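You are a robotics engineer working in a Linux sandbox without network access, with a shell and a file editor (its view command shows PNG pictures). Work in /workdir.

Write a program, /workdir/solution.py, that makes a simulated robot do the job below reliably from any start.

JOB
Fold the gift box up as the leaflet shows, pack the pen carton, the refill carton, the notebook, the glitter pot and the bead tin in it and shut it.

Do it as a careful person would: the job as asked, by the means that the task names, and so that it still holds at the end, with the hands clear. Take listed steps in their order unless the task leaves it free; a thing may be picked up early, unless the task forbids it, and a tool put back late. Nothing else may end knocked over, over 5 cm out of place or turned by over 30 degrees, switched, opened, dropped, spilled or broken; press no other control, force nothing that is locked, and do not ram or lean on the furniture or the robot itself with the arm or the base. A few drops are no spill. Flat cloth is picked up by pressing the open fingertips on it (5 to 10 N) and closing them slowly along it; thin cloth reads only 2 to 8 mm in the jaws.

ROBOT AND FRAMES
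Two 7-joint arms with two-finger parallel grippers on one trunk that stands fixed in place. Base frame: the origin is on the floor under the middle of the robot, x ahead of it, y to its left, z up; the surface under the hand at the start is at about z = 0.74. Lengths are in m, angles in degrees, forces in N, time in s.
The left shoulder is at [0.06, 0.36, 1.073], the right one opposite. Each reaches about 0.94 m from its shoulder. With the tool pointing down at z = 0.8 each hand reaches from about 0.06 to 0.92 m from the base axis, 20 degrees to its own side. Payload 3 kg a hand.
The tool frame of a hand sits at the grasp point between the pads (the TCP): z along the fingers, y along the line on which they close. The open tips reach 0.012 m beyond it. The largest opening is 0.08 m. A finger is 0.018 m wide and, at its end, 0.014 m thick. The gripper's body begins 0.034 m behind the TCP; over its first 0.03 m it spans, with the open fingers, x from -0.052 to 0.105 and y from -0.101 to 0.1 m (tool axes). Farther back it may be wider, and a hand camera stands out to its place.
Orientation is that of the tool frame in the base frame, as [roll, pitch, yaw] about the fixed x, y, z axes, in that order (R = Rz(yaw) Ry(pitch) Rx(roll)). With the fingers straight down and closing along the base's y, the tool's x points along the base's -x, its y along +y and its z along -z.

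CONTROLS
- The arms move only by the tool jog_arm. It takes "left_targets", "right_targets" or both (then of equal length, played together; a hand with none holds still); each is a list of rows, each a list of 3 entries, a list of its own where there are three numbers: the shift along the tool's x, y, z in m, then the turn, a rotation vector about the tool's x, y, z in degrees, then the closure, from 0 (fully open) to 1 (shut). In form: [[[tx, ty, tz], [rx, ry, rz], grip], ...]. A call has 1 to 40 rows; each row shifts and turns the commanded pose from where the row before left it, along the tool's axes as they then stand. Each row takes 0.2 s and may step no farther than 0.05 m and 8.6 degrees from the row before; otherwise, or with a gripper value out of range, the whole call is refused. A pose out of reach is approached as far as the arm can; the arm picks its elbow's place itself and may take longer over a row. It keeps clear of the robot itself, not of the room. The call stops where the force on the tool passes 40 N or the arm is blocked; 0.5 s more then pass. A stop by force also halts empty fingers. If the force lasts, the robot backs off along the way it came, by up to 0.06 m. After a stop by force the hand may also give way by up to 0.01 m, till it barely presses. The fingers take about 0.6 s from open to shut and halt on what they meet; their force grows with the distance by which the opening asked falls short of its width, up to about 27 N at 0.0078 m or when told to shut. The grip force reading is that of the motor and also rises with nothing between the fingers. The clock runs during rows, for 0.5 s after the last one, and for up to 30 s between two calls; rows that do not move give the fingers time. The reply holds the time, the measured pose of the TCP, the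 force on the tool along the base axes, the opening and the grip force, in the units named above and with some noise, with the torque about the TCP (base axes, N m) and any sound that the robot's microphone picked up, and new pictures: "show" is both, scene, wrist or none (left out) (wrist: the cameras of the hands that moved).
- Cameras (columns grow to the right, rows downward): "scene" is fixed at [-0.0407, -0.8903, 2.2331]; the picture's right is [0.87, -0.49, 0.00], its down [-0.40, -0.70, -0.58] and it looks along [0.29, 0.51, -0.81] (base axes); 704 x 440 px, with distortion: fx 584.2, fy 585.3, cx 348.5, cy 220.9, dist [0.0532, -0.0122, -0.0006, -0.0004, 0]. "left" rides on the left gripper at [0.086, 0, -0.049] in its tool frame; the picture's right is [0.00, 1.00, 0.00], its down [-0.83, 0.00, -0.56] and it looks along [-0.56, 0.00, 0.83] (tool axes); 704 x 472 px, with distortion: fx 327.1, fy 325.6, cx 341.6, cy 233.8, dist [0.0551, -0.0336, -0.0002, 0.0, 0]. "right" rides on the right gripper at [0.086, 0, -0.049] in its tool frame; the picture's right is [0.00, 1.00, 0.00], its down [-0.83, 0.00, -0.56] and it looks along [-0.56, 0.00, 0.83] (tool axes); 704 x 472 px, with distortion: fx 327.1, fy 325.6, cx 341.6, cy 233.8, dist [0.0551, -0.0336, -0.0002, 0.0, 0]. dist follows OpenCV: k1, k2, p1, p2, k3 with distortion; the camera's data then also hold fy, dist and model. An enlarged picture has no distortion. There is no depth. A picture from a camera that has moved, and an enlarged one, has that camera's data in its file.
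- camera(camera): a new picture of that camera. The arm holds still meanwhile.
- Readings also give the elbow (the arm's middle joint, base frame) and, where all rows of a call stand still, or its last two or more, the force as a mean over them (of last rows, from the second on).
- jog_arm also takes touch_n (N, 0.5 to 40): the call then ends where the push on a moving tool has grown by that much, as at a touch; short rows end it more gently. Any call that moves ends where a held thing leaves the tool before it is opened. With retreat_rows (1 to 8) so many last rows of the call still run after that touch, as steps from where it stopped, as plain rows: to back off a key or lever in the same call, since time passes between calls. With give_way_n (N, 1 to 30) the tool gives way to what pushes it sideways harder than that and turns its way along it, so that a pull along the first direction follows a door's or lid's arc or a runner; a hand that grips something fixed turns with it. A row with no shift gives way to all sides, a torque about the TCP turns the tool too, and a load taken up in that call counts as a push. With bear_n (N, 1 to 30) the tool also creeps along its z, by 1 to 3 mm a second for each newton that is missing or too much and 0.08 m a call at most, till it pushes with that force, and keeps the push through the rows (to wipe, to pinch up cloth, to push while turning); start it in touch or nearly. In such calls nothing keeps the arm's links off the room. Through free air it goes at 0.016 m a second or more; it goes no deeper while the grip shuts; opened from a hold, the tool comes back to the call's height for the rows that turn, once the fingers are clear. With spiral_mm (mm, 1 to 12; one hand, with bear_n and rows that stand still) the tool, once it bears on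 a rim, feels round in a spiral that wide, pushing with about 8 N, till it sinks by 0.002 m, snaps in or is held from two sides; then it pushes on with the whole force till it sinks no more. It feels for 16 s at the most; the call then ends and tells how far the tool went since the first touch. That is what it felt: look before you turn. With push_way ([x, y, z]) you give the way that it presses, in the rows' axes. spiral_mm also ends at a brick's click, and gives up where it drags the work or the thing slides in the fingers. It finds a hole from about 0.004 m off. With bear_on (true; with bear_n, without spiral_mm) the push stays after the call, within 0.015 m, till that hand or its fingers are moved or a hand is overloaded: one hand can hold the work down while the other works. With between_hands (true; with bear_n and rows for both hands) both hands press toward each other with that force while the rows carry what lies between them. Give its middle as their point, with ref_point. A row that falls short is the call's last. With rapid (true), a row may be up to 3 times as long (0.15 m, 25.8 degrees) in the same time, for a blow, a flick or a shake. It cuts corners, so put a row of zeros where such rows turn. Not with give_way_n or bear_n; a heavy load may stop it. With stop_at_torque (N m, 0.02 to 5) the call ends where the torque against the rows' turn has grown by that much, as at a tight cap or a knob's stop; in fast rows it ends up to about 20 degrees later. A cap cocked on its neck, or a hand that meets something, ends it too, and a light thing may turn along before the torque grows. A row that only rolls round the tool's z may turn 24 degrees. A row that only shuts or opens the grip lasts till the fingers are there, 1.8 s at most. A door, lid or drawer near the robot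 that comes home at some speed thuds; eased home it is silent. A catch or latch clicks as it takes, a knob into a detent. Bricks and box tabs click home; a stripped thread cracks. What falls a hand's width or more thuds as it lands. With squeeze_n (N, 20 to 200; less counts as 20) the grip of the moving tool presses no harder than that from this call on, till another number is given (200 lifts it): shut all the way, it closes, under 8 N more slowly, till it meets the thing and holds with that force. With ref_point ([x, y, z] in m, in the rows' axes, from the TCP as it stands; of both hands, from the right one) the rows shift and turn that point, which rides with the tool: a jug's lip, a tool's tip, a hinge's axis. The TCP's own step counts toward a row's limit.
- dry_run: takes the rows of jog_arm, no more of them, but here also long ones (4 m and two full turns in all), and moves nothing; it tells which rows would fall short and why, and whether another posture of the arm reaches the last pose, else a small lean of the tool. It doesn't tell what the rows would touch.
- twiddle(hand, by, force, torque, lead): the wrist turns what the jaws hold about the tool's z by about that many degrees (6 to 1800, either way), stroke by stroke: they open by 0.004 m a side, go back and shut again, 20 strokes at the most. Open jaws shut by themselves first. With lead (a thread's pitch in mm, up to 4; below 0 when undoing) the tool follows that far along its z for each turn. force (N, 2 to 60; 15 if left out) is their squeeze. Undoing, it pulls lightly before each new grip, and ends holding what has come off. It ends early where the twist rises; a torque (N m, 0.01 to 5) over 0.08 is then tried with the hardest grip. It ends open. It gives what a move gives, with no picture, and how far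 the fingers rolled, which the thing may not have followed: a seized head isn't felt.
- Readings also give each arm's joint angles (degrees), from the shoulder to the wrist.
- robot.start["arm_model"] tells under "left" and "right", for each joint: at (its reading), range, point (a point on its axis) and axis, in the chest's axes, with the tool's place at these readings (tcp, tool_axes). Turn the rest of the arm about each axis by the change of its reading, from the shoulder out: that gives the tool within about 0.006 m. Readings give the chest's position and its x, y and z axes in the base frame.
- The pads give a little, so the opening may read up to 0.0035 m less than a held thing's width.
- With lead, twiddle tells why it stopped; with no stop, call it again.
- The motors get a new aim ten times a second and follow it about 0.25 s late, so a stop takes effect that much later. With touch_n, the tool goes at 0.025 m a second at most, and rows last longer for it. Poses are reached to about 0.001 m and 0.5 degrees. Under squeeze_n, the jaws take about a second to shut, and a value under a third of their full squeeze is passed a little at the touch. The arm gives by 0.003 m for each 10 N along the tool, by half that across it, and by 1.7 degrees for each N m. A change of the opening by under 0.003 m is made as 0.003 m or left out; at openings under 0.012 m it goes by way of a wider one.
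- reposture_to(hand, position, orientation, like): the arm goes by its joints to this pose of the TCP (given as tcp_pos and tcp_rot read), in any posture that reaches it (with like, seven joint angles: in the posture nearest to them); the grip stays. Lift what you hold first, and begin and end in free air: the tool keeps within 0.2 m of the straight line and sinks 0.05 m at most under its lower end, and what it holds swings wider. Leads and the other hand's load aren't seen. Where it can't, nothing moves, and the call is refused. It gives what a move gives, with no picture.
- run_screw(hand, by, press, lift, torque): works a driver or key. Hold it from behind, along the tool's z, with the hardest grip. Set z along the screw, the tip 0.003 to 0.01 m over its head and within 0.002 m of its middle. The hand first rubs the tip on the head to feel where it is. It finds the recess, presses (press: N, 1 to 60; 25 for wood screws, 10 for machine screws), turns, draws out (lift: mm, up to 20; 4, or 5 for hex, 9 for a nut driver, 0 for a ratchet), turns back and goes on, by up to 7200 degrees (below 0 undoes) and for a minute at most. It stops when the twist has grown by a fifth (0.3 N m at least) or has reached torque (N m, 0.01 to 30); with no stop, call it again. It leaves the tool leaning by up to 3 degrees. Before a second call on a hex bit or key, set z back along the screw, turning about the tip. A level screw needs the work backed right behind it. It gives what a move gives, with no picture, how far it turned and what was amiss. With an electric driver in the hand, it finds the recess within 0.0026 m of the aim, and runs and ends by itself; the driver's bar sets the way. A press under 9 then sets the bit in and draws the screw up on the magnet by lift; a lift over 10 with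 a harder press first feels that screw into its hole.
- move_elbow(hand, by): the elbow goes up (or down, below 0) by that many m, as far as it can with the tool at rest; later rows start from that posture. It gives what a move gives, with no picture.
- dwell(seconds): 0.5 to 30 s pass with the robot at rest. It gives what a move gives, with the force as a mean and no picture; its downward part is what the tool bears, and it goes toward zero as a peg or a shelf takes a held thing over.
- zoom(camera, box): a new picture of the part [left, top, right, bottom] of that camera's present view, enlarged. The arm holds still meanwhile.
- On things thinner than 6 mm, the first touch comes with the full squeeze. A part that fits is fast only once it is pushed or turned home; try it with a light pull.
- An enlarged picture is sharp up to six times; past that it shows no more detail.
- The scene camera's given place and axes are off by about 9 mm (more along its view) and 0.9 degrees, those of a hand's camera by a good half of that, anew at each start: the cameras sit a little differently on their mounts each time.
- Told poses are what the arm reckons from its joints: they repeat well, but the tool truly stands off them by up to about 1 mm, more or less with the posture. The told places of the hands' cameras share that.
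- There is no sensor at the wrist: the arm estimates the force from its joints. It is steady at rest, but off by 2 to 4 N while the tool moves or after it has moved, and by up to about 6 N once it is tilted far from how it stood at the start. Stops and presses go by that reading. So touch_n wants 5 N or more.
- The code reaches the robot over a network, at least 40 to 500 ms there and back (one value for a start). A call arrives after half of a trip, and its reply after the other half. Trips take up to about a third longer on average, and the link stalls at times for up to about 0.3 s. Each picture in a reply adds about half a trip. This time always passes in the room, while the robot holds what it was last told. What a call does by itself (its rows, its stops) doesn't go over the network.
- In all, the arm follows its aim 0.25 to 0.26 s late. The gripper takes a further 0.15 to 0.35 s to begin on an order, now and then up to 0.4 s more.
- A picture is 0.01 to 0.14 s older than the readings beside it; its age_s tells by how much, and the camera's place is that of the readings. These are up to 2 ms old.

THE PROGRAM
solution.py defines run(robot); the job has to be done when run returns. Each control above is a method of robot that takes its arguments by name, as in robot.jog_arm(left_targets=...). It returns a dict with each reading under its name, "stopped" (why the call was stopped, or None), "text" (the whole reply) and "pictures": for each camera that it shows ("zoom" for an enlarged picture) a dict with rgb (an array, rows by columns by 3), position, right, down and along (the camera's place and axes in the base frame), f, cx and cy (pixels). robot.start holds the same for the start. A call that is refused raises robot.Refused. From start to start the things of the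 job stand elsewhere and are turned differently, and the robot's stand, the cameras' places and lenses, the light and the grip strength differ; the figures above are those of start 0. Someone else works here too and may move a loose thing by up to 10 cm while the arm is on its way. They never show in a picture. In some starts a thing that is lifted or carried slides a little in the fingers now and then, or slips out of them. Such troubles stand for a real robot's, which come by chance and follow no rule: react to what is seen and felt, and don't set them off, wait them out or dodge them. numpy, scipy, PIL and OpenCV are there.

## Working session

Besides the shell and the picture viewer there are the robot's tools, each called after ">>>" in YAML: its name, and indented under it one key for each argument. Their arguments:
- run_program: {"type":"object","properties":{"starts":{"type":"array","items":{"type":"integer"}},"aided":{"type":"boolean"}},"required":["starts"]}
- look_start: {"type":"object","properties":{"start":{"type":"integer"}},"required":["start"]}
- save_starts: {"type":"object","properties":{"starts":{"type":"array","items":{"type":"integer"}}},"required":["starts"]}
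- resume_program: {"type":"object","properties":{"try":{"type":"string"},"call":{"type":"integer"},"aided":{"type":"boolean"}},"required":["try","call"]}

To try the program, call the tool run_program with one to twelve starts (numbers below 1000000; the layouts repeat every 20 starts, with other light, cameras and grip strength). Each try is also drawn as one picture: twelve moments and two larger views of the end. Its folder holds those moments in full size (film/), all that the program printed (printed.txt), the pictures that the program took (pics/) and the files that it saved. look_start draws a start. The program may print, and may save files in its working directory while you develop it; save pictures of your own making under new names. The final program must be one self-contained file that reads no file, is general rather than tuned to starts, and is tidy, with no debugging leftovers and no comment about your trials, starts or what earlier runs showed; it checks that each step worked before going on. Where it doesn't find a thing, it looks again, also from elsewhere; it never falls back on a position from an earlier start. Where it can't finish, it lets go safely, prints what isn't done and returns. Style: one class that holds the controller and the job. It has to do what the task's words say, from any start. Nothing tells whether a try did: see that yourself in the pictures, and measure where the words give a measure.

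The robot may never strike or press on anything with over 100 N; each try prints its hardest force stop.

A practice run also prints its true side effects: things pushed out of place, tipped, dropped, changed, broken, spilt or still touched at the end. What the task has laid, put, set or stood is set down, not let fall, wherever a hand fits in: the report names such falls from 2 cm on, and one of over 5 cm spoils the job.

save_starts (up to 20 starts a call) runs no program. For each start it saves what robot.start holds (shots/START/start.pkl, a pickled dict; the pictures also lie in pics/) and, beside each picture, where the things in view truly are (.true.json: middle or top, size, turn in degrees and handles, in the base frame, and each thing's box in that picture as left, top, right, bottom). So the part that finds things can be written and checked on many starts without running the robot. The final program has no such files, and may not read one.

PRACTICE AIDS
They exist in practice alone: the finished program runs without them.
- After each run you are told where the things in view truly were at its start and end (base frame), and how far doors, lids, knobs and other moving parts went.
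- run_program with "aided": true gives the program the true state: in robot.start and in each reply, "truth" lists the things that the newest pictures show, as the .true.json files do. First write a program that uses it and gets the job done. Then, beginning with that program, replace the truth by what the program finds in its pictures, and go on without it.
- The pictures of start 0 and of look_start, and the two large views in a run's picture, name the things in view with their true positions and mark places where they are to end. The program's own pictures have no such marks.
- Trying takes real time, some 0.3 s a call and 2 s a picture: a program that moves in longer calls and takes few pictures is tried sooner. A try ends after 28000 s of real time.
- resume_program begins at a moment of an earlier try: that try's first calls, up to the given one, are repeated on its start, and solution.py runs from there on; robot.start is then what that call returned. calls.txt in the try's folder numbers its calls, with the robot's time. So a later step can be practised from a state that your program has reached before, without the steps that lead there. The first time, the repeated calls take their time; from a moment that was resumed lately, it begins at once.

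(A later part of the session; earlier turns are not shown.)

```bash
cd /workdir; cat src/e_job.py
```

```text
    # ---------------------------------------------------------------- keeping track

    def look(self, hinges=()):
        """Find the box anew with both cameras. Gives how far it was from where it was thought to be."""
        return self.locate([self.view(hand) for hand in HANDS], hinges)

    def locate(self, views, hinges=()):
        before, angles = self.box, dict(self.angle)
        self.fit(views, hinges)
        count, share = self.agreement(views)
        if share < 0.6 and not self.held:
            near = self.box, self.angle
            self.box, self.angle = before, angles
            self.seek_box(views, 120, 30)
            self.fit(views, hinges, reaches=(14, 8, 4, 2.5))
            if self.agreement(views)[0] < 1.3 * count + 10:
                self.box, self.angle = near
        return np.linalg.norm((self.box - before) * (1, 1, 4))

    def measure(self, variants=({},), **ranges):
        """Measure the folds of the named panels, each within a range."""
        views = [self.view(hand) for hand in HANDS]
        for name, (low, high) in ranges.items():
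            self.gauge(views, name, low, high, variants)
        self.locate(views, [kin for name in ranges for kin in family(name)])

    def take_stock(self, variants=({},), **ranges):
        """With the hands clear, find the box and measure some of its folds."""
        self.let_go()
        self.rest('left')
        self.rest('right', 345)
        self.look()
        if ranges:
            self.measure(variants, **ranges)

    def overview(self):
        """Pictures from high above the table, with both cameras looking straight down."""
        axes, ways = tool((-1, 0)) @ turn((0, 34.2, 0)), []
        for hand, camera in zip(HANDS, (vec(470, 250, 460), vec(470, -170, 510))):
            position = self.aim[hand].position
            ways.append([self.shifted(hand, UP * max(0, 300 - position[2])),
                         Pose(vec(min(position[0], 550), position[1], 380), self.aim[hand].axes, None),
                         Pose(camera - axes @ (86, 0, -49), axes, 80)])
        self.move('left', ways[0], 240, other_way=ways[1])
        return [self.view(hand) for hand in HANDS]

    def survey(self):
        """Find the flat card, learn from it how the cameras sit, and find what stands round it."""
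        above = self.overview()
        self.seek_box(above, 220, 45)
        self.fit(above, reaches=(14, 8, 5))
        if self.agreement(above)[0] < 40:
            raise Failed('the card is not to be seen')
        self.park('left')
        close = []
        for hand, middle in (('right', -120), ('left', 50)):
            for joint, y, z in ((85, 80, 110), (0, 0, 200), (-85, -80, 110)):
                position = placed((0, middle + y, z + 12), self.box)
                camera = along(bearing(position[:2] - SHOULDER[hand]) + 180 + SIGN[hand] * joint)
                self.travel(hand, Pose(position, tool(camera), 80), 120)
                close.append(self.view(hand))
            self.park(hand) if hand == 'right' else self.rest(hand)
        self.fit(above + close, reaches=(14, 8, 4, 2.5, 2.5), calibrate=True)
        if min(self.agreement([view])[1] for view in above + close) < 0.5:
            raise Failed('the pictures do not agree on where the card is')
        self.find_white(above[0])
        self.find_room(above + close)
        self.rest('right')

    # ---------------------------------------------------------------- making room

    def lack(self, stage, boxes, spare):
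        """By how much each place of the box falls short of the room that a stage needs, with some to spare."""
        def spread(points):
            points = np.array(points, float)
            x, y = along(boxes[:, 2]).T[:, None], across(boxes[:, 2]).T[:, None]
            flat = boxes[:, None, :2] + points[:, :1] * x + points[:, 1:] * y
            return np.dstack([flat, np.zeros(flat.shape[:2])])

        room = ROOM[stage]
        margins = [((self.leaflet - spread(room.before))[..., :2] @ along(self.leaflet[2])),
                   outside(spread(room.off), self.board, BOARD), spread(room.on)[..., 0] - self.table_edge,
                   3 * (5 - boxes[:, 2:]), 3 * (boxes[:, 2:] + 30)]
        for hand, points in zip(HANDS, room):
            radius = np.linalg.norm(spread(points)[..., :2] - SHOULDER[hand], axis=2)
            margins += [radius - 310, 770 - radius]
        return np.linalg.norm(np.maximum(spare - np.hstack(margins), 0), axis=1)

    def best_place(self, stage):
        """The nearest place that suits a stage and, as far as may be, those after it."""
        steps = np.arange(-130, 131, 10)
        boxes = np.stack(np.meshgrid(self.box[0] + steps, self.box[1] + steps, np.arange(-30, 11, 2.5)), -1)
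        boxes = boxes.reshape(-1, 3)
        later = list(ROOM)[list(ROOM).index(stage) + 1:]
        cost = self.lack(stage, boxes, 0) + 0.3 * self.lack(stage, boxes, 20)
        cost += 0.04 * sum(self.lack(name, boxes, 10) for name in later)
        return boxes[np.argmin(cost + 0.02 * np.linalg.norm((boxes - self.box) * (1, 1, 2), axis=1))]

    def make_room(self, stage):
        """Where a stage lacks room, slide the card to a better place under the finger tips."""
        for _ in range(2):
            goal = self.best_place(stage)
            here, there = self.lack(stage, np.array([self.box, goal]), 0)
            if here < there + 3:
                return
            self.let_go()
            self.rest('right', 330)
            self.hold('left', (0, 20), push=18)
            position, axes, _ = self.aim['left']
            self.move('left', [Pose(placed(self.in_box(position), goal), spin(goal[2] - self.box[2]) @ axes, None)], 60, 15)
            self.box = goal
            self.take_stock()

    # ---------------------------------------------------------------- folding

    def pry(self, name, pad, length, peak, opening=80):
        """Lift a panel off the table by friction: press a pad against its edge, rock it up and carry the edge on."""
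        hand, push, rock = pad.hand, 11, 16
        heel = partial(self.at, pad, opening=opening, lean=2.1, x=-8.5, yaw=-5)
        toe = partial(heel, x=8.5, yaw=5, pitch=rock)
        self.travel(hand, heel((length + 3, 9)))
        self.look()
        self.move(hand, [heel((length + 3, 7))], 15)
        idle = self.force(hand)
        self.move(hand, [heel((length + 3, 0.6)), heel((length + 3, 0.4), (0, -5))], 15)
        ground = self.pad_spot(pad, -8.5, opening / 2)[1] - 0.1
        self.move(hand, [heel((length + 3, ground), (0, -1)), heel((length, ground), (0, -1)),
                         heel((length, ground), (-0.7 * push, -2))], 10)
        edge = self.pad_spot(pad, -8.5, opening / 2)[0] + 0.04 * (self.force(hand) - idle)[:2] @ pad.outward
        way = [heel((edge, ground), (-push, -1))]
        for pitch in range(2, rock + 1, 2):
            rise = 17 * along(pitch)[1] + 0.4
            way.append(heel((edge - rise ** 2 / 2 / length, ground + rise), (-push, rise / 6), pitch=pitch))
        self.move(hand, way, 20, 12)
        self.move(hand, [heel((edge - 0.3, ground + rise), (-push, 0.8), pitch=rock, yaw=0),
                         toe((edge - 0.3, ground + 0.4), (-push, 0.8))], rate=20)

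        def arc(angle, out=0):
            return on_card((edge + out, angle)) - (0, rise - ground - 0.4)

        self.move(hand, [toe(arc(a), (-0.85 * push, min(a / 8, 2.5))) for a in np.arange(430 / length, peak + 1, 3)], 30)
        rest = 0.6 * (peak - 14)
        way = [toe(arc(peak + k * (rest - peak)), (-push * (1 - k), 0)) for k in (0.25, 0.5, 0.75, 1)]
        self.move(hand, way + [toe(arc(rest, 5)), toe((edge + 5, 30)), self.backed(toe((edge + 5, 40)), 20)], 50)
        self.measure(**{name: (0, rest + 10)})

    def sweep(self, name, at, hand, length, peak, stiffening=0, overhang=0):
        """Push a panel that stands off the table over to peak, let the crease set, and let the panel spring back."""
        start = self.angle[name]
        edge = on_card((length, start))
        gap, lever = edge[1] - max(6.2, edge[1] - 9), length - 10

        def torque(angle):
            return min(12 * (angle - start), 190) + stiffening * max(0, angle - 134)

        self.travel(hand, at((edge[0] + 4, min(edge[1] - gap, lever))), 40 + edge[1])
        way = []
        for angle in np.arange(start, 88, 5):
            out, top = on_card((length, angle))
            z, push = min(top - gap, lever), torque(angle) / length / (along(angle) @ (0.35, 1))
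            way.append(at((out - overhang * max(top - z, 0) * (angle < 75), z), (-push, 0.35 * push * (angle < 65))))
        way += [at(on_card((lever, a)), torque(a) / lever * across(a), over=True) for a in [*range(92, peak - 3, 6), peak]]
        self.move(hand, way, 50)
        self.wait(5)
        out = on_card((length, min(0.6 * (peak - 14), 88)))[0] + 5
        way = [at(on_card((lever, a)), over=True) for a in range(peak - 10, 90, -10)]
        self.move(hand, way + [at((out, lever)), self.backed(at((out, 58)), 10), self.backed(at((out, 66)), 35)], 100)
        self.measure(**{name: (0, 110)})

    def stand_up(self, name, pad, length, holds, peak, least, stiffening=0, back=0):
        """Fold a side or a wing upright. The other hand holds the card: at one spot for prying, at another after."""
        def at(spot, push=None, over=False):
            return self.backed(self.at(pad, spot, push, x=8.5 * over, pitch=16), back)

        for _ in range(9):
            if self.angle[name] >= least:
                return
            flat = self.angle[name] < 7
            self.hold(OTHER[pad.hand], *holds[not flat])
            if flat:
                self.pry(name, pad, length, 22 + 670 / length)
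            else:
                self.sweep(name, at, pad.hand, length, peak, stiffening)
                peak += 2
        raise Failed(f'the {name} does not stand up')

    def fold_side(self, sx):
        hand = 'right' if sx > 0 else 'left'
        y = SIGN[hand]
        self.make_room(f'{SIDE[sx]} side')
        pad = Pad(hand, (91.5 * sx, (68 - 2 * sx) * y), (sx, 0), (0, y))
        holds = ((22 * sx, -68 * y), 22), ((38, -80), 10) if sx < 0 else ((-16, 80), 0)
        self.stand_up(f'{SIDE[sx]} side', pad, 47.5, holds, 148, 76, stiffening=16, back=8)
        self.angle.update({f'{SIDE[sx]} {end} ear': -11 for end in END.values()})
        self.rest(hand)

    def turn_ear(self, hand, sx, sy):
        """Sweep an ear into the tray with the outer finger."""
        name = f'{SIDE[sx]} {END[sy]} ear'
        rise, inward = vec(sx * along(86)[0], 0, along(86)[1]), vec(-sx * along(86)[1], 0, along(86)[0])
        root, end, axes = vec(91.5 * sx, 93.3 * sy, HALF), vec(0, sy, 0), tool((0, sy), (0, 12 * sy))
        corners = np.array([(x, np.sign(axes[0, 1] * sx) * (25 + y), -z) for x in (-9, 9)
                            for y, z in ((0, 0), (0, 16), (14, 0), (22, 32))]) @ axes.T
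        way = []
        for angle in [*range(-36, 160, 12), 160]:
            cos, sin = along(angle)
            face, tips = sin * end - cos * inward, root + 20 * rise + 38 * (cos * end + sin * inward)
            tips, level = vec(tips[0] - 32 * sx, tips[1], 15), unit(face * (1, 1, 0))
            tips += level * (HALF - ((tips + corners - root) @ face).min()) / (level @ face)
            way.append(self.pose(hand, tips, axes, opening=50))
        self.travel(hand, way[max(0, int(self.angle[name] // 12))], 75)
        self.move(hand, way[max(0, int(self.angle[name] // 12)):], 80)
        if sy < 0:
            self.wait(4)
        self.move(hand, way[-2:7:-1] + [way[8]._replace(position=way[8].position + 48 * UP)], 120)
        self.angle[name] = 97 if sy < 0 else 79

    def fold_ears(self, sy):
        hand = 'left' if sy > 0 else 'right'
        if sy < 0:
            self.make_room('tray')
        self.hold(OTHER[hand], (0, -70 * sy), push=18)
        names = {sx: f'{SIDE[sx]} {END[sy]} ear' for sx in SIDE}
        for sx, name in names.items():
            if self.angle[name] < 66:
                self.turn_ear(hand, sx, sy)
        if sy > 0:
            for sx in SIDE:
                at = partial(self.at, Pad(hand, (91.5 * sx, 66), (sx, 0), (0, 1)), pitch=10)
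                self.travel(hand, at((24, 36)), 75)
                self.move(hand, [at((1.5, 36), (-3, 0)), at((24, 36)), at((24, 62))], 50)
        self.rest(hand)
        self.measure(**{name: (-10, 130) for name in names.values()})
        if min(self.angle[name] for name in names.values()) < 66:
            raise Failed('an ear does not stay in')

    def on_inner(self, wall, curl, length=45.3, off=-HALF):
        """A spot on the inner wall, where the front wall is folded so far and the two creases above it by curl more."""
        top, inner = self.angle['wall top'] + 0.55 * curl, self.angle['inner wall'] + 0.45 * curl
        return on_card((48.2, wall), (6.5, top), (length, inner), off=off)

    def gauge_front(self, variants=({},)):
        """Measure the front wall from above: from the side, the camera would see it edge on."""
        self.travel('left', self.pose('left', (0, 150, 130), tool((-1, 0)), opening=48), 130)
        self.measure(variants, **{'front wall': (0, 62)})

    def take_stock_of_front(self):
        self.take_stock(CURLS, **{'front wall': (0, 62)})
        self.gauge_front(CURLS)

    def raise_front(self, pad):
        """Crease the front wall, so that it stays half way up."""
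        for _ in range(7):
            if self.angle['front wall'] < 8:
                self.pry('front wall', pad, 100.9, 57)
        inner, start = self.on_inner, self.angle['front wall']
        if start < 8:
            raise Failed('the front wall does not come off the table')
        back = partial(self.at, pad, opening=14, y=-21)
        self.travel('left', back(inner(start, -3) + (9, -12)), 100)
        way = [back(inner(wall, (wall - start) / 5 - 3) + (3, -12)) for wall in np.arange(start, 56, 6)]
        way += [back(inner(wall, 11, length), (-2, 0)) for wall, length in ((62, 32), (70, 31), (78, 30), (85, 30))]
        self.move('left', way, 80)
        self.wait(4)
        self.move('left', [back(inner(wall, 1, 32)) for wall in (75, 65, 55, 47)] + [back((85, 80))], 80)
        self.gauge_front()
        if self.angle['front wall'] < 35:
            raise Failed('the front wall does not stay up')

    def roll_front(self, pad):
        """Roll the inner wall over the ears, with the end of one finger on its edge."""
        start, bent = self.angle['front wall'], self.angle['wall top'] + self.angle['inner wall']

        def on_edge(wall, curl, lean=28, push=0, gap=0):
            lean = np.clip(90 - start - bent / 2, 0, lean)
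            spot = self.on_inner(wall, max(curl - bent, min(curl, 20) - 3), off=-HALF * (curl > 45))
            way = along(90 - 1.2 * lean)
            return self.at(pad, spot + gap * way, -push * way, 48, y=-31, lean=lean)

        self.travel('left', on_edge(start, 3, gap=8), 110, 150)
        self.move('left', [on_edge(start, 3), on_edge(start + 2, 8, push=9)], 20)
        self.move('left', [on_edge(*row) for row in (
            (start + 4, 13, 28, 9), (60, 20, 27, 8), (65, 30, 23, 7), (70, 40, 19, 6), (75, 50, 14, 5), (80, 60, 9, 5),
            (84, 70, 4, 5), (86, 80, 0, 5))], 40)

    def latch(self, pad):
        """Swing the inner wall against the ears with one pad, and press its tabs into the floor with the palm.

        A pinch would lock the two walls together and keep the tabs from riding up over the floor.
        """
        inner = partial(self.at, pad, opening=48, y=-24)
        spots = [spot for spot in ((-38, 55), (-37, 49), (-36, 44), (-35, 40)) if spot[1] < self.place_of('left')[2]]
        self.move('left', [inner(spot, (0, -6)) for spot in spots] + [inner((-33.5, 32), (3, -5))], 25, touch_n=15)
        self.move('left', [inner((out, z), push) for out, z, *push in (
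            (-27, 24, 4, -3), (-22, 23, 6, 0), (-18, 25, 8, 1), (-14, 26, 9, 1), (-10, 26, 10, 1))], 30)
        for push in (12, 17, 8):
            way = [inner((-7.5, z), (push, -down)) for z, down in ((26, 0), (9, 8), (6, 15), (6, 26), (6, 26))]
            self.move('left', way, 20)
            if 'click' in self.now['text']:
                break
        self.move('left', [inner((-12, 10)), inner((-20, 14)), inner((-20, 70))], 60)

    def fold_front(self):
        pad = Pad('left', (0, 96.5), (0, 1), (-1, 0))
        if self.angle['front wall'] < 70:
            self.hold('right', (0, -78))
            if self.angle['front wall'] < 35:
                self.raise_front(pad)
            self.roll_front(pad)
            self.latch(pad)
            self.gauge_front(CURLS)
        if self.angle['front wall'] < 70:
            raise Failed('the tabs of the inner wall do not hold')
        self.angle.update({f'{side} {part}': 89.5 for side in SIDE.values() for part in ('side', 'front ear')}, **LATCHED)
        self.let_go()
        self.rest('right', 345)

    def fold_wing(self, sx):
        self.make_room(f'{SIDE[sx]} wing')
        pad = Pad('right', (87 * sx, -290), (sx, 0), (0, -1))
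        self.stand_up(f'{SIDE[sx]} wing', pad, 39.5, (((10 * sx, -165), 23), ((-16 * sx, -168), 10)), 153, 86)

    def fold_flap(self):
        """Crease the flap only so far that it stays springy: its rub on the inner wall keeps the lid down."""
        def at(spot, push=(0, 0), over=False):
            return self.pose('right', (0, -327.6 - spot[0], spot[1]), tool((0, -1), (0, -14)), (-9, 0, 12), 50,
                             vec(0, -push[0], push[1]))

        self.hold('left', (0, -180), 10)
        for _ in range(9):
            if self.angle['flap'] < 7:
                self.pry('flap', Pad('right', (0, -327.6), (0, -1), (-1, 0)), 39.4, 44, 50)
            elif self.angle['flap'] < 55:
                self.sweep('flap', at, 'right', 39.4, 112, overhang=0.25)
        if self.angle['flap'] < 55:
            raise Failed('the flap does not stand up')

    def raise_lid(self):
        """Crease the back wall and the lid, and leave the lid leaning open."""
        pad, flap = Pad('right', (0, -96.5), (0, -1), (-1, 0)), self.angle['flap']
        if self.angle['back wall'] >= 25:
            return
        self.make_room('lid')
        self.hold('left', (0, 50), push=18)

        def pinch(total, opening, above=0):
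            fold = min(total / 2, 22)
            spot = on_card((48, total - fold), (183.1, fold), (22 + above, flap), off=0)
            return self.at(pad, spot, opening=opening, y=0, lean=90 - total - flap)

        self.travel('right', pinch(0, 30))
        self.move('right', [pinch(0, 0)] * 4)
        if self.width('right') < 1:
            self.move('right', [pinch(0, 30)] * 2 + [pinch(0, 30, 40)])
            raise Failed('the flap is not between the fingers')
        self.move('right', [pinch(total, 0) for total in range(4, 49, 4)], 100)
        self.wait(3)
        self.move('right', [pinch(total, 0) for total in (40, 32, 24, 18)] + [pinch(18, 40)] * 3 + [pinch(18, 40, 40)], 100)

        def push(wall, fold, force=0):
            lean, total = np.interp(wall, (8, 50, 90), (10, 35, 40)), wall + fold
            spot, point = on_card((48, wall), (165, fold)), (-9, 0, 12)
            if total + lean < 90:
                spot, point = on_card((48, wall), (184, fold), off=-1), (-9, 0, -6)
            way = force * across(total)
            return self.pose('right', (0, -96.5 - spot[0], spot[1]), tool((0, -1), (0, -lean)), point, 60,
                             vec(0, -way[0], way[1]))

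        first = push(6, 6)
        self.travel('right', first._replace(position=first.position - 15 * spin(self.box[2])[:, 1]), 130)
        self.move('right', [push(wall, min(wall, 22), 1) for wall in range(6, 87, 4)], 100)
        self.wait(4)
        self.move('right', [push(wall, np.interp(wall, (45, 85), (5, 20))) for wall in range(80, 30, -6)], 100)
        self.move('right', [self.shifted('right', spin(self.box[2]) @ (0, -40, 0))])
        self.angle['lid'] = 8
        self.let_go()
        self.rest('left')
        self.measure(**{'back wall': (0, 60)})
        if self.angle['back wall'] < 25:
            raise Failed('the lid does not stay up')
```

```bash
cd /workdir; cat src/f_pack.py src/g_shut.py; cat dev/wrap.py; cat dev/mk.py
```

```text
    # ---------------------------------------------------------------- packing

    def floor_at(self, place):
        """The height of what lies under a place: the floor of the box, the board or the table."""
        point = vec(*place[:2], 0)
        if outside(point, self.box, (183, 193)) < 0:
            return 2 * HALF
        return BOARD[2] if outside(point, self.board, BOARD) < 0 else 0

    def spot_item(self, name, view, middle, reach):
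        """Look for an item within reach of a place, and note where it lies."""
        floor = self.floor_at(middle)
        score, place = self.find_item(name, view, middle, reach, floor)
        if self.floor_at(place) != floor:
            score, place = self.find_item(name, view, place, 40, self.floor_at(place))
        if score > SURE[ITEMS[name][1] is None]:
            self.items[name] = place
            return True
        return False

    def look_down(self, place):
        """A picture from above a place: straight down where the arm reaches so far, else with the hand upright."""
        x, y, axes = place[0], min(place[1], 380), tool((0, 1), (0, -34.2))
        if np.linalg.norm(vec(x, y - 200) - SHOULDER['left']) < 700:
            self.travel('left', Pose(vec(x, y - 30, 350) - axes @ (86, 0, -49), axes, 80), 200)
        else:
            self.travel('left', self.over(vec(x, y + 30, 90), 180, 80), 190)
        return self.view('left')

    def seek_items(self, names, places):
        """Look down on one place after another until all the items are found."""
        for place in places:
            view = self.look_down(place)
            names = [name for name in names if not self.spot_item(name, view, place, 190)]
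            if not names:
                return
        raise Failed(f'the {names[0]} is not to be seen')

    @staticmethod
    def over(place, z, opening=None):
        """The finger tips at height z over a place, the camera toward its yaw and raised a little to clear the walls."""
        axes = tool(along(place[2]), -3 * along(place[2]))
        return Pose(vec(*place[:2], z) - axes @ TIPS, axes, opening)

    def grip_for(self, name):
        """Place and yaw at which to take an item: across its width, with the fingers clear of the other things."""
        (length, width, _), _, (_, _, heading) = ITEMS[name]
        place = self.items[name]
        fingers = [(x, y * (width / 2 + 22), 0) for x in (-9, 9) for y in (-1, 1)]

        def cost(yaw):
            points = placed(fingers, (*place[:2], yaw))
            gaps = [outside(points, at, ITEMS[other][0]) for other, at in self.items.items() if other != name]
            gap = np.min([abs(outside(points, self.box, (183, 193))) - 10, *gaps])
            return abs(wrap(yaw - heading - self.box[2])) + 30 * max(0, 5 - gap)

        yaws = heading + self.box[2] + np.arange(-90, 90, 15) if length == width else (place[2], place[2] + 180)
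        return vec(*place[:2], min(yaws, key=cost))

    def approach(self, name):
        """Bring the open hand over an item, and make sure of its place from there."""
        for _ in range(4):
            grip = self.grip_for(name)
            self.travel('left', self.over(grip, 85, min(80, ITEMS[name][0][1] + 30)), 85)
            if not self.spot_item(name, self.view('left'), grip, 60):
                beside = placed((0, 200, 0), self.box)
                self.seek_items([name], (grip, self.board, beside, self.box))
            elif np.linalg.norm(self.items[name][:2] - grip[:2]) < 15:
                return
        raise Failed(f'the {name} is not where it was seen')

    def lower(self, place, z):
        """Go down to height z, or until the hand meets something. Gives how far it stayed above z."""
        self.feel('left', [self.over(place, z)], 25, touch_n=8)
        return self.place_of('left')[2] - z

    def holds(self, name):
        _, width, height = ITEMS[name][0]
        shut = self.in_hand == name and self.aim['left'].opening == 0
        return shut and min(width, height) - 5 < self.width('left') < width + 3

    def pick(self, name):
        opening, grip = ITEMS[name][0][1] + 16, self.grip_for(name)
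        z = self.floor_at(grip) + GRIP
        self.travel('left', self.over(grip, 62, opening), 62)
        if self.lower(grip, z) < 4:
            self.in_hand = name
            self.move('left', [self.over(grip, z, 0)] * 4)
        if not self.holds(name):
            self.move('left', [self.shifted('left', 0, opening)] * 3 + [self.over(grip, 62)], 80)
            self.settle('left')

    def carry(self, name):
        """Take the item in the hand over its place in the tray. Gives where the hand has to set it down."""
        x, y, heading = ITEMS[name][2]

        def goal():
            return vec(*placed((x, y, 0), self.box)[:2], self.box[2] + heading)

        self.travel('left', self.over(goal(), CARRY), CARRY, 200)
        view = self.view('left')
        self.locate([view, self.view('right')])
        hand = vec(*self.measured('left')[0][:2], bearing(self.measured('left')[1][:, 0]))
        score, seen = self.find_item(name, view, hand, 30, CARRY - GRIP, hand[2] + np.arange(-6, 7, 3))
        slide = (seen - hand)[:2] @ along(hand[2]) if score > 0.8 else 0
        return goal() - vec(*(slide * along(goal()[2])), 0)

    def put(self, name):
        place = self.carry(name)
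        if not self.holds(name):
            print(f'The {name} has slipped out.')
            return
        self.move('left', [self.over(place, CARRY)] * 2)
        if self.lower(place, 2 * HALF + GRIP - 1) > 12:
            self.move('left', [self.over(place, CARRY)], 60)
            self.settle('left')
            raise Failed(f'the {name} does not go in')
        self.release(place)
        self.items[name] = place

    def release(self, place):
        self.move('left', [self.shifted('left', 0, self.width('left') + 12)] * 3 + [self.over(place, 85)], 80)
        self.settle('left')

    def put_back(self, name):
        """Set the item in the hand down where it was taken from."""
        grip = self.grip_for(name)
        self.travel('left', self.over(grip, CARRY), CARRY, 200)
        self.lower(grip, self.floor_at(grip) + GRIP - 1)
        self.release(grip)

    def nudge(self, name):
        """Push a carton on toward its side wall with the inner pad; the outer finger stays outside the tray."""
        (_, width, _), _, (x, _, _) = ITEMS[name]
        now, y, _ = self.in_box(vec(*self.items[name][:2], 0))

        def pad(middle, z):
            place = placed((middle + np.sign(x) * (40 - width / 2), y, 0), self.box)
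            return self.over(vec(*place[:2], self.box[2] + 90), z, 80)

        start, end = np.sign(x) * max(abs(now) - 8, abs(x) - 12), x + np.sign(x) * ASIDE
        self.travel('left', pad(start, 12), 70)
        self.move('left', [pad(end, 12)], 30)
        self.move('left', [pad(end - 6 * np.sign(x), 12), pad(end - 6 * np.sign(x), 70)], 100)
        self.items[name] = vec(*placed((end, y, 0), self.box)[:2], self.items[name][2])

    def amiss(self, name, aside=0):
        """How far an item's ends lie from where they belong, across and along the tray."""
        (length, width, _), _, (x, y, heading) = ITEMS[name]
        place = self.items[name]
        error = abs(self.in_box(vec(*place[:2], 0))[:2] - (x + np.sign(x) * aside, y))
        return error + abs(along(wrap(place[2] - self.box[2] - heading, 180))[1]) * vec(length - width, 0) / 2

    def pack(self, name):
        aside = ASIDE * ('carton' in name)
        if name not in self.items:
            self.seek_items([other for other in ITEMS if other not in self.items],
                            [self.board, self.board + (60, 60, 0), self.board - (60, 60, 0)])
        for _ in range(7):
            if self.holds(name):
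                self.put(name)
            self.approach(name)
            if (self.amiss(name, aside) < (8, 10)).all():
                return
            if aside and (self.amiss(name) < (14, 10)).all():
                self.nudge(name)
            else:
                self.pick(name)
        raise Failed(f'the {name} does not get to its place')

    def check_order(self):
        """Look into the tray, and see to any item that is not where it was put."""
        if self.in_hand and self.holds(self.in_hand):
            self.pack(self.in_hand)
        view = self.look_down(self.box)
        doubtful = [name for name in ITEMS if not self.spot_item(name, view, self.items[name], 25)
                    or (self.amiss(name, ASIDE * ('carton' in name)) > (10, 12)).any()]
        for name in doubtful:
            self.pack(name)

    # ---------------------------------------------------------------- shutting

    def on_lid(self, wall, fold, length, lean, force=0, above=0):
        """The right hand, leaning back, with its front finger on the lid so far from the lid's crease."""
        axes, total = tool((-1, 0), (0, -lean)), wall + fold
        spot, y, z = on_card((48, wall), (length, fold), off=-HALF - above), 54 if total + lean < 180 else 40, 12
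        if total + lean < 104:
            spot, y, z = on_card((48, wall), (184, fold), off=-1), 54 + (183 - length) / 4, length - 171
        way = force * across(total)
        return self.pose('right', (0, -96.5 - spot[0], spot[1]), axes, (0, y * np.sign(axes[1, 1]), z), 80,
                         vec(0, -way[0], way[1]))

    def astride(self, fold, force=0, gap=0.3, above=0):
        """The right hand with one finger on the lid and the other behind the back wall, as a stop for the box."""
        lengths = np.arange(40, 100, 0.1)
        spans = np.array([on_card((48, 90), (length, fold)) - (HALF + gap, 38) for length in lengths])
        best = np.argmin(abs(np.linalg.norm(spans, axis=1) - 80))
        return self.on_lid(90, fold, lengths[best], bearing(spans[best] * (-1, 1)), force, above)

    def on_flap(self, fold, flap, length, force=0, off=0):
        spot, way = on_card((48, 90), (183.1, fold), (length, flap), off=-HALF - off), force * across(90 + fold + flap)
        return self.pose('left', (0, -96.5 - spot[0], spot[1]), tool((0, 1), (0, 40)), (-9, 0, 12), 50,
                         vec(0, -way[0], way[1]))

    def tuck(self):
        """Swing the lid down and tuck its flap in behind the front wall."""
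        def on_wall(z, y=97, force=0):
            return self.pose('left', (0, y, z), tool((0, 1), (0, 40)), (9, 0, 12), 50, -force * UP)

        self.travel('left', on_wall(60), 120)
        self.move('left', [on_wall(51), on_wall(51, force=14)], 20)
        wall, fold, flap = (self.angle[name] for name in ('back wall', 'lid', 'flap'))
        first = self.on_lid(wall, fold, 171, 20)
        self.travel('right', first._replace(position=first.position - 20 * spin(self.box[2])[:, 1]), 210)
        way = [self.on_lid(a, max(fold, np.interp(a - wall, (0, 15), (fold, 20))), 171, min(20 + 0.65 * (a - wall), 35))
               for a in np.arange(wall, 88, 4)]
        self.move('right', way + [self.on_lid(90, max(a, fold), 171, 35) for a in (24, 28)], 100)
        self.move('right', [self.on_lid(90, max(a, fold), np.interp(a, (28, 50), (171, 90)), 35, 1)
                            for a in range(30, 51, 4)], 80)
        self.move('left', [on_wall(52), on_wall(58, 105), on_wall(85, 160)], 60)
        way = [self.astride(a, 2, gap) for a, gap in ((58, 8), (62, 6), (66, 4), (70, 2), (73, 0.3))]
        self.move('right', [self.on_lid(90, 54, 82, 34, 2)] + way, 40)
        self.move('left', [self.on_flap(73, flap, 30, off=10)], 80)
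        self.move('left', [self.on_flap(73, a, 30, min((a - flap) / 5, 3)) for a in np.linspace(flap, 101, 7)], 20)
        folds = (75, 77, 79, 81)
        self.move('left', [self.on_flap(a, 101, 30 - (a - 73) * 2.2, 3) for a in folds], 20,
                  other_way=[self.astride(a, 3) for a in folds])
        self.move('left', [self.on_flap(81, 101, 12, off=8), on_wall(85, 160)], 50)
        self.move('right', [self.astride(a, 4) for a in (84, 86)], 10)
        self.wait(4)
        self.move('right', [self.astride(86, gap=6, above=6)], 30)
        self.move('right', [self.shifted('right', 80 * UP)])
        self.angle.update({'back wall': 88, 'lid': 89, 'flap': 88})

    def shut(self):
        def on_rim(z, force=0):
            return self.pose('left', (0, 87, z), tool((0, 1)), opening=60, push=-force * UP)

        if self.angle['back wall'] + self.angle['lid'] < 160:
            self.rest('left')
            self.measure(**{'back wall': (20, 70)})
            self.tuck()
            self.take_stock(LIDS[3:], **{'back wall': (40, 92)})
        if self.angle['back wall'] + self.angle['lid'] >= 160:
            self.travel('left', on_rim(100), 115)
            self.move('left', [on_rim(52.5), on_rim(52.5, 10)], 25)
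            self.wait(3)
            self.move('left', [on_rim(70)], 40)
            self.angle.update({'back wall': 88, 'lid': 92})
            self.take_stock(LIDS[3:], **{'back wall': (40, 92)})
        if self.angle['back wall'] + self.angle['lid'] < 172:
            raise Failed('the lid does not stay down')

    # ---------------------------------------------------------------- the job

    def back_off(self):
        """Let go of the card, and lift both hands clear of it and of each other."""
        self.held = None
        for hand in HANDS:
            if self.aim[hand].opening < 30 and self.width(hand) < 10:
                self.feel(hand, [self.shifted(hand, 0, 30)] * 3, 80)
        left, right = (self.aim[hand].position for hand in HANDS)
        rise = UP * max(20, 120 - min(left[2], right[2]))
        apart = unit(left - right) * (50, 50, 0) * (np.linalg.norm((left - right)[:2]) < 300)
        ways = [[self.shifted(hand, 0.6 * rise), self.shifted(hand, rise + SIGN[hand] * apart)] for hand in HANDS]
        self.feel('left', ways[0], 80, other_way=ways[1])
        for hand in HANDS:
            self.settle(hand)

    def steps(self):
        """Each step, and how to find out how far it has got before it is tried again."""
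        def stock(*names, variants=({},), low=0, high=110):
            return partial(self.take_stock, variants, **dict.fromkeys(names, (low, high)))

        steps = [('find the card', self.survey, self.back_off)]
        steps += [(f'fold the {side} side', partial(self.fold_side, sx), stock(f'{side} side')) for sx, side in SIDE.items()]
        steps += [(f'fold the {end} ears', partial(self.fold_ears, sy), stock(f'near {end} ear', f'far {end} ear', low=-12))
                  for sy, end in END.items()]
        steps += [('fold the front wall', self.fold_front, self.take_stock_of_front)]
        steps += [(f'fold the {SIDE[sx]} wing', partial(self.fold_wing, sx), stock(f'{SIDE[sx]} wing')) for sx in (1, -1)]
        steps += [('fold the flap', self.fold_flap, stock('flap')),
                  ('raise the lid', self.raise_lid, stock('back wall', variants=LIDS[:3], high=60))]
        steps += [(f'pack the {name}', partial(self.pack, name), self.look) for name in ITEMS]
        return steps + [('check the order', self.check_order, self.look),
                        ('shut the lid', self.shut, stock('back wall', variants=LIDS, low=20, high=92))]

    def attempt(self, task, step, take_stock):
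        for again in range(4):
            try:
                if again:
                    take_stock()
                step()
                return True
            except Failed as failure:
                print(f'To {task} has failed: {failure}.')
                self.back_off()
        return False

    def run(self):
        steps = self.steps()
        while steps and self.attempt(*steps[0]):
            steps.pop(0)
        if self.in_hand and self.holds(self.in_hand):
            with suppress(Failed):
                self.put_back(self.in_hand)
        self.back_off()
        print(f'Not done: {", ".join(step[0] for step in steps)}.' if steps else 'The box is folded, packed and shut.')


def run(robot):
    GiftBox(robot).run()

# ================================================================ development wrapper
import re, resource, pickle, base64, json, time, traceback
np.set_printoptions(precision=1, suppress=True, linewidth=200)
TN = {n: 'gift box ' + n.replace('near', 'right').replace('far', 'left').replace('wing', 'lid wing').replace('flap', 'lid flap') for n in PANELS}
SHORT = {n: ''.join(w[0] for w in n.split()) if ' ' in n else n for n in PANELS}; SHORT.update({'far wing': 'fwing', 'near wing': 'nwing'})
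class Stop(Exception): pass
class Dev(GiftBox):
    def __init__(s, robot):
        if 'arm_model' not in robot.start: robot.start['arm_model'] = STATE['model']
        super().__init__(robot); s.n = 0; s.T = {}; s.fresh = {}; s.log = []; s.ilog = []; s.states = {}; s.lines = []; s.t0 = time.time()
    def say(s, *a, loud=False, **k):
        t = ' '.join(str(x) for x in a); open('log.txt', 'a').write(t + '\n')
        if loud or VERBOSE: print(t)
    def call(s, c, **a):
        s.n += 1; r = super().call(c, **a)
        for x in r.get('truth') or []: s.T[x['name']] = x; s.fresh[x['name']] = s.n
        if r['stopped'] or 'out of reach' in r['text'] or 'heard' in r['text']:
            s.say('  !', s.n, [l[:170] for l in r['text'].split('\n') if any(k in l for k in ('out of reach', 'heard', 'stopped'))][:2], loud=False)
        if c == 'move_elbow': s.say('  elbow up', s.n, a['hand'], r[a['hand'] + '_elbow'], r['text'].split('\n')[0][:150])
        if c == 'jog_arm':
            e = r.get('left_elbow') or s.now['left_elbow']
            if e[1] > 0.45: s.say('  elbow', s.n, e, np.round(s.now['left_joint angles']))
        return r
    def move(s, hand, way, *a, **k):
        try: super().move(hand, way, *a, **k)
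        finally: open('joints.txt', 'a').write('%s|%d|%s|%s\n' % (s.task, s.n, hand[0], '|'.join(' '.join('%d' % x for x in s.now[h + '_joint angles']) + '|' + ' '.join('%d' % (1000 * x) for x in s.now[h + '_elbow']) + '|' + ' '.join('%.0f' % x for x in s.force(h)) for h in HANDS)))
        p, q = s.measured(hand), s.measured(OTHER[hand]); d = (q[0] - p[0]) * (1, 1, 0)
        if PROBE and np.linalg.norm(d) < 230:
            t = s.robot.dry_run(**{hand + '_targets': [[(0.04 * unit(d) @ p[1]).tolist(), [0, 0, 0], 0.0]]})['text']; s.n += 1
            m = re.search(r'other arm.*?short by ([\d.]+)', t)
            if 'other arm' in t:
                f = [x for x in traceback.extract_stack() if x.name not in ('move', 'travel', 'feel')][-1]
                open('margin.txt', 'a').write('%s|%s|%d|%s|%s|%s\n' % (s.task, f.name + ' ' + hand, f.lineno, 40 - round(1000 * float(m.group(1))) if m else t[:200], s.box.round(), s.n))
    def view(s, hand):
        v = super().view(hand); v.n = s.n; return v
    def tbox(s):
        b = s.T.get('gift box'); return None if b is None else vec(b['centre'][0] * 1000, b['centre'][1] * 1000, wrap(b['yaw'] + 180))
    def tang(s): return {n: s.T[TN[n]]['now'] for n in PANELS if TN[n] in s.T and s.n - s.fresh[TN[n]] < 2}
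    def locate(s, views, hinges=()):
        rec = dict(n=s.n, views=[(v.picture['position'], v.hand, v.pose, v.width) for v in views], box0=s.box, angle0=s.pre or dict(s.angle), hinges=list(hinges), ranges=s.ranges, mount=dict(s.mount), held=s.held)
        d = super().locate(views, hinges); t = s.tbox(); ta = s.tang(); c, sh = s.agreement(views)
        rec.update(box=s.box, angle=dict(s.angle), tbox=t, tang=ta); s.log.append(rec)
        err = '' if t is None else (s.box - t) @ spin(t[2])
        off = {SHORT[n]: (round(float(s.angle[n])), round(a)) for n, a in ta.items() if n in hinges or abs(a - s.angle[n]) > 5}
        bad = t is not None and (np.abs(err).max() > 2.6 or any(abs(ta[n] - s.angle[n]) > 6 for n in hinges if n in ta))
        s.say('  look', s.n, 'd%.1f' % d, err, '%d %.2f' % (c, sh), off or '', {SHORT[n]: round(float(s.angle[n])) for n in hinges if n not in ta} or '', loud=bad and LOUD)
        if TRUTH:
            s.angle.update(ta)
            if np.abs(err).max() > 2.6: s.box = t
        return d
    pre = ranges = task = None
    def measure(s, *v, **r):
        s.pre, s.ranges = dict(s.angle), r
        try: super().measure(*v, **r)
        finally: s.pre = s.ranges = None
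    def find_room(s, views):
        super().find_room(views); t = s.tbox()
        s.say('  room', 'box', s.box, '' if t is None else s.box - t, 'edge', s.table_edge, 'board', s.board, 'leaf', s.leaflet, 'foot', round((s.leaflet - s.box)[:2] @ along(s.leaflet[2])), np.array([s.agreement([v])[1] for v in views]) * 10, loud=LOUD)
    def find_item(s, name, view, middle, reach, floor, *a):
        sc, p = super().find_item(name, view, middle, reach, floor, *a); t = s.T.get(name)
        e = '' if not t else (p[:2] - 1000 * vec(*t['centre'][:2]), round(wrap(p[2] - t['yaw'], 90)), round(1000 * t['centre'][2] - TABLE - floor - ITEMS[name][0][2] / 2), s.n - s.fresh[name])
        s.say('  item', s.n, name[:4], 'r', reach, 'fl', round(floor), '%.2f' % sc, s.in_box(vec(*p[:2], 0))[:2], *e, 'w%.1f' % s.width('left'))
        s.ilog.append(dict(n=s.n, name=name, view=(view.picture['position'], view.hand, view.pose, view.width, view.other), middle=middle, reach=reach, floor=floor, truth=t, mount=dict(s.mount), box=s.box))
        return sc, p
    def make_room(s, stage):
        a = s.box; l = s.lack(stage, a[None], 0); super().make_room(stage); s.say('  place', stage, a, l, '->', s.box, s.lack(stage, s.box[None], 0))
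    def attempt(s, task, step, *more):
        s.states[task] = (s.n, pickle.dumps({k: ({h: tuple(p) for h, p in v.items()} if k == 'aim' else v) for k, v in s.__dict__.items() if k not in ('robot', 'now', 'n', 'T', 'fresh', 'log', 'ilog', 'states', 'lines', 't0')}))
        s.task = task
        if task == LAST: raise Stop
        s.say(task, s.n, round(s.now['time_s']), 'rt', round(time.time() - s.t0))
        if TRIES == 1:
            try: step(); return True
            except Failed as f: s.say('FAILED', task, s.n, f, loud=True); raise Stop
        def logged():
            try: step()
            except Failed as f: s.say('FAILED', task, s.n, f); raise
        return super().attempt(task, logged, *more)
    def back_off(s):
        s.say('  back off', s.n); super().back_off()
    def steps(s):
        st = super().steps(); return st[[t[0] for t in st].index(FIRST):] if FIRST else st
def run(robot):
    d = Dev(robot)
    if STATE:
        d.__dict__.update(pickle.loads(STATE['state'])); d.aim = {h: Pose(*p) for h, p in d.aim.items()}; d.n = STATE['n']
    try: (MAIN or Dev.run)(d)
    except Stop: pass
    except Exception: d.say(traceback.format_exc()[-500:], loud=True)
    d.say('end', resource.getrusage(0).ru_maxrss // 1024, 'MB', d.n, round(d.now['time_s']), 'rt', round(time.time() - d.t0), loud=True)
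    pickle.dump(dict(log=d.log, ilog=d.ilog, states=d.states, model=robot.start['arm_model'], T=d.T), open('dev.pkl', 'wb'))
"""mk.py final | mk.py [k=v ...] [from=run:task] [main=file]"""
import sys,glob,pickle
src=''.join(open(f).read() for f in sorted(glob.glob('/workdir/src/*.py')))
if sys.argv[1:]!=['final']:
    o=dict(VERBOSE=0,PROBE=0,LOUD=1,TRUTH=0,TRIES=3,FIRST=None,LAST=None,STATE=None); extra='MAIN=None\n'
    for a in sys.argv[1:]:
        k,v=a.split('=',1)
        if k=='from':
            r,t=v.split(':'); D=pickle.load(open(glob.glob(f'/workdir/runs/{r}/dev.pkl')[0],'rb')); t=[x for x in D['states'] if t in x][0]
            n,st=D['states'][t]; o.update(FIRST=t,STATE=dict(n=n,state=st,model=D['model'])); print('resume',r,'call',n,t)
        elif k=='main': extra=open(v).read()
        else: o[k.upper()]=int(v) if v.isdigit() else v
    src+=open('/workdir/dev/wrap.py').read()+''.join(f'{k}={v!r}\n' for k,v in o.items())+extra
open('/workdir/solution.py','w').write(src); compile(src,'s','exec')
```

```bash
cd /workdir; grep -n "def make_room" -A28 runs/091_start66/solution.py; cat tmp/p1.py; grep -n "^ROOM" -A16 runs/091_start66/solution.py
```

```text
803:    def make_room(self, stage):
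804-        """Where a stage lacks room, slide the box to a better place by its near side."""
805-        goal = self.best_place(stage)
806-        here, there = self.lack(stage, np.array([self.box, goal]), 0)
807-        if here < there + 3:
808-            return
809-
810-        def pinch(opening, z=24):
811-            return self.pose('left', (-92, 20, z), tool((0, 1)), opening=opening)
812-
813-        self.let_go()
814-        self.rest('right', 330)
815-        self.travel('left', pinch(40, 85))
816-        self.look()
817-        self.travel('left', pinch(40), 85)
818-        self.move('left', [pinch(0)] * 4)
819-        gripped = 1 < self.width('left') < 6
820-        if gripped:
821-            self.box = goal
822-            self.move('left', [pinch(0)], 60, 15)
823-        self.move('left', [pinch(24)] * 3 + [pinch(24, 90)], 100)
824-        self.rest('right', 330)
825-        self.look()
826-        if not gripped:
827-            raise Failed('the side is not between the fingers')
828-
829-    # ---------------------------------------------------------------- folding
830-
831-    def pry(self, name, pad, length, peak, opening=80):
--
1461:    def make_room(s, stage):
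1462-        a = s.box; l = s.lack(stage, a[None], 0); super().make_room(stage); s.say('  place', stage, a, l, '->', s.box, s.lack(stage, s.box[None], 0))
1463-    def attempt(s, task, step, *more):
1464-        s.states[task] = (s.n, pickle.dumps({k: ({h: tuple(p) for h, p in v.items()} if k == 'aim' else v) for k, v in s.__dict__.items() if k not in ('robot', 'now', 'n', 'T', 'fresh', 'log', 'ilog', 'states', 'lines', 't0')}))
1465-        s.task = task
1466-        if task == LAST: raise Stop
1467-        s.say(task, s.n, round(s.now['time_s']), 'rt', round(time.time() - s.t0))
1468-        if TRIES == 1:
1469-            try: step(); return True
1470-            except Failed as f: s.say('FAILED', task, s.n, f, loud=True); raise Stop
1471-        def logged():
1472-            try: step()
1473-            except Failed as f: s.say('FAILED', task, s.n, f); raise
1474-        return super().attempt(task, logged, *more)
1475-    def back_off(s):
1476-        s.say('  back off', s.n); super().back_off()
1477-    def steps(s):
1478-        st = super().steps(); return st[[t[0] for t in st].index(FIRST):] if FIRST else st
1479-def run(robot):
1480-    d = Dev(robot)
1481-    if STATE:
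1482-        d.__dict__.update(pickle.loads(STATE['state'])); d.aim = {h: Pose(*p) for h, p in d.aim.items()}; d.n = STATE['n']
1483-    try: (MAIN or Dev.run)(d)
1484-    except Stop: pass
1485-    except Exception: d.say(traceback.format_exc()[-500:], loud=True)
1486-    d.say('end', resource.getrusage(0).ru_maxrss // 1024, 'MB', d.n, round(d.now['time_s']), 'rt', round(time.time() - d.t0), loud=True)
1487-    pickle.dump(dict(log=d.log, ilog=d.ilog, states=d.states, model=robot.start['arm_model'], T=d.T), open('dev.pkl', 'wb'))
1488-VERBOSE=0
1489-PROBE=1
exec(open('dev/off.py').read())
import re
L={}
for f in sorted(glob.glob('runs/*/log.txt')):
    s=int(f.split('start')[1].split('/')[0])
    for l in open(f):
        if l.startswith('  room'):
            g=lambda k: vec(*map(float,re.search(k+r' \[([^\]]*)\]',l).group(1).split()))
            try: L[s%20]=(g('box'),float(re.search(r'edge (\S+)',l).group(1)),g('board'),g('leaf'))
            except Exception: pass
pickle.dump(L,open('tmp/layouts.pkl','wb'))
for k in sorted(L):
    g=G(); g.box,g.table_edge,g.board,g.leaflet=L[k]; out='%2d %s e%d'%(k,g.box.round().astype(int),g.table_edge)
    for st in ROOM:
        goal=g.best_place(st); h,t=g.lack(st,np.array([g.box,goal]),0)
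        if h>=t+3: g.box=goal; out+=' | %s %d>%d %s'%(st[:6],h,t,goal.round().astype(int))
        elif h>1: out+=' | %s stay %d'%(st[:6],h)
    print(out)
49:ROOM = {
50-    'far side': Room([(22, 140), (-16, 66)], [(102, -66), (20, -66)], [(200, -130), (200, 0), (145, 155), (135, -310)],
51-                     FRONT, FLOOR),
52-    'tray': Room([(0, 70), (85, 170), (0, 300)], [(0, -70), (-85, -170), (85, -170)],
53-                 [(165, -150), (165, 150), (135, -310)], FRONT + [(-110, 245), (0, 260), (110, 245)], FLOOR),
54-    'far wing': Room([(10, -97), (-16, -131)], [(86, -290), (15, -290)], [(190, -340), (190, -240), (110, 100)],
55-                     TRAY, FLOOR + [(-60, -290)]),
56-    'near wing': Room([(-10, -97), (16, -131)], [(-86, -290), (0, -345), (0, -410)], [(110, -330), (110, 100)],
57-                      TRAY, FLOOR + [(-140, -300), (-20, -375)]),
58-    'lid': Room([(95, 0), (0, -38), (0, 230)], [(0, -330), (0, -440), (0, -100)], [(175, -50), (175, 50), (110, -330)],
59-                TRAY + [(0, 150)], FLOOR),
60-}
61-
62-# The ways in which the panels beyond the front wall and the back wall may stand: flat, sprung back, or in place.
63-CURLS = [{'wall top': top, 'inner wall': inner} for top, inner in ((1.4, 1.4), (53, 20), (53, 40), (50, 62), (81, 98))]
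64-LIDS = [{'lid': fold} for fold in (0, 9, 20, 35, 47, 60, 75, 84, 92)]
65-
```

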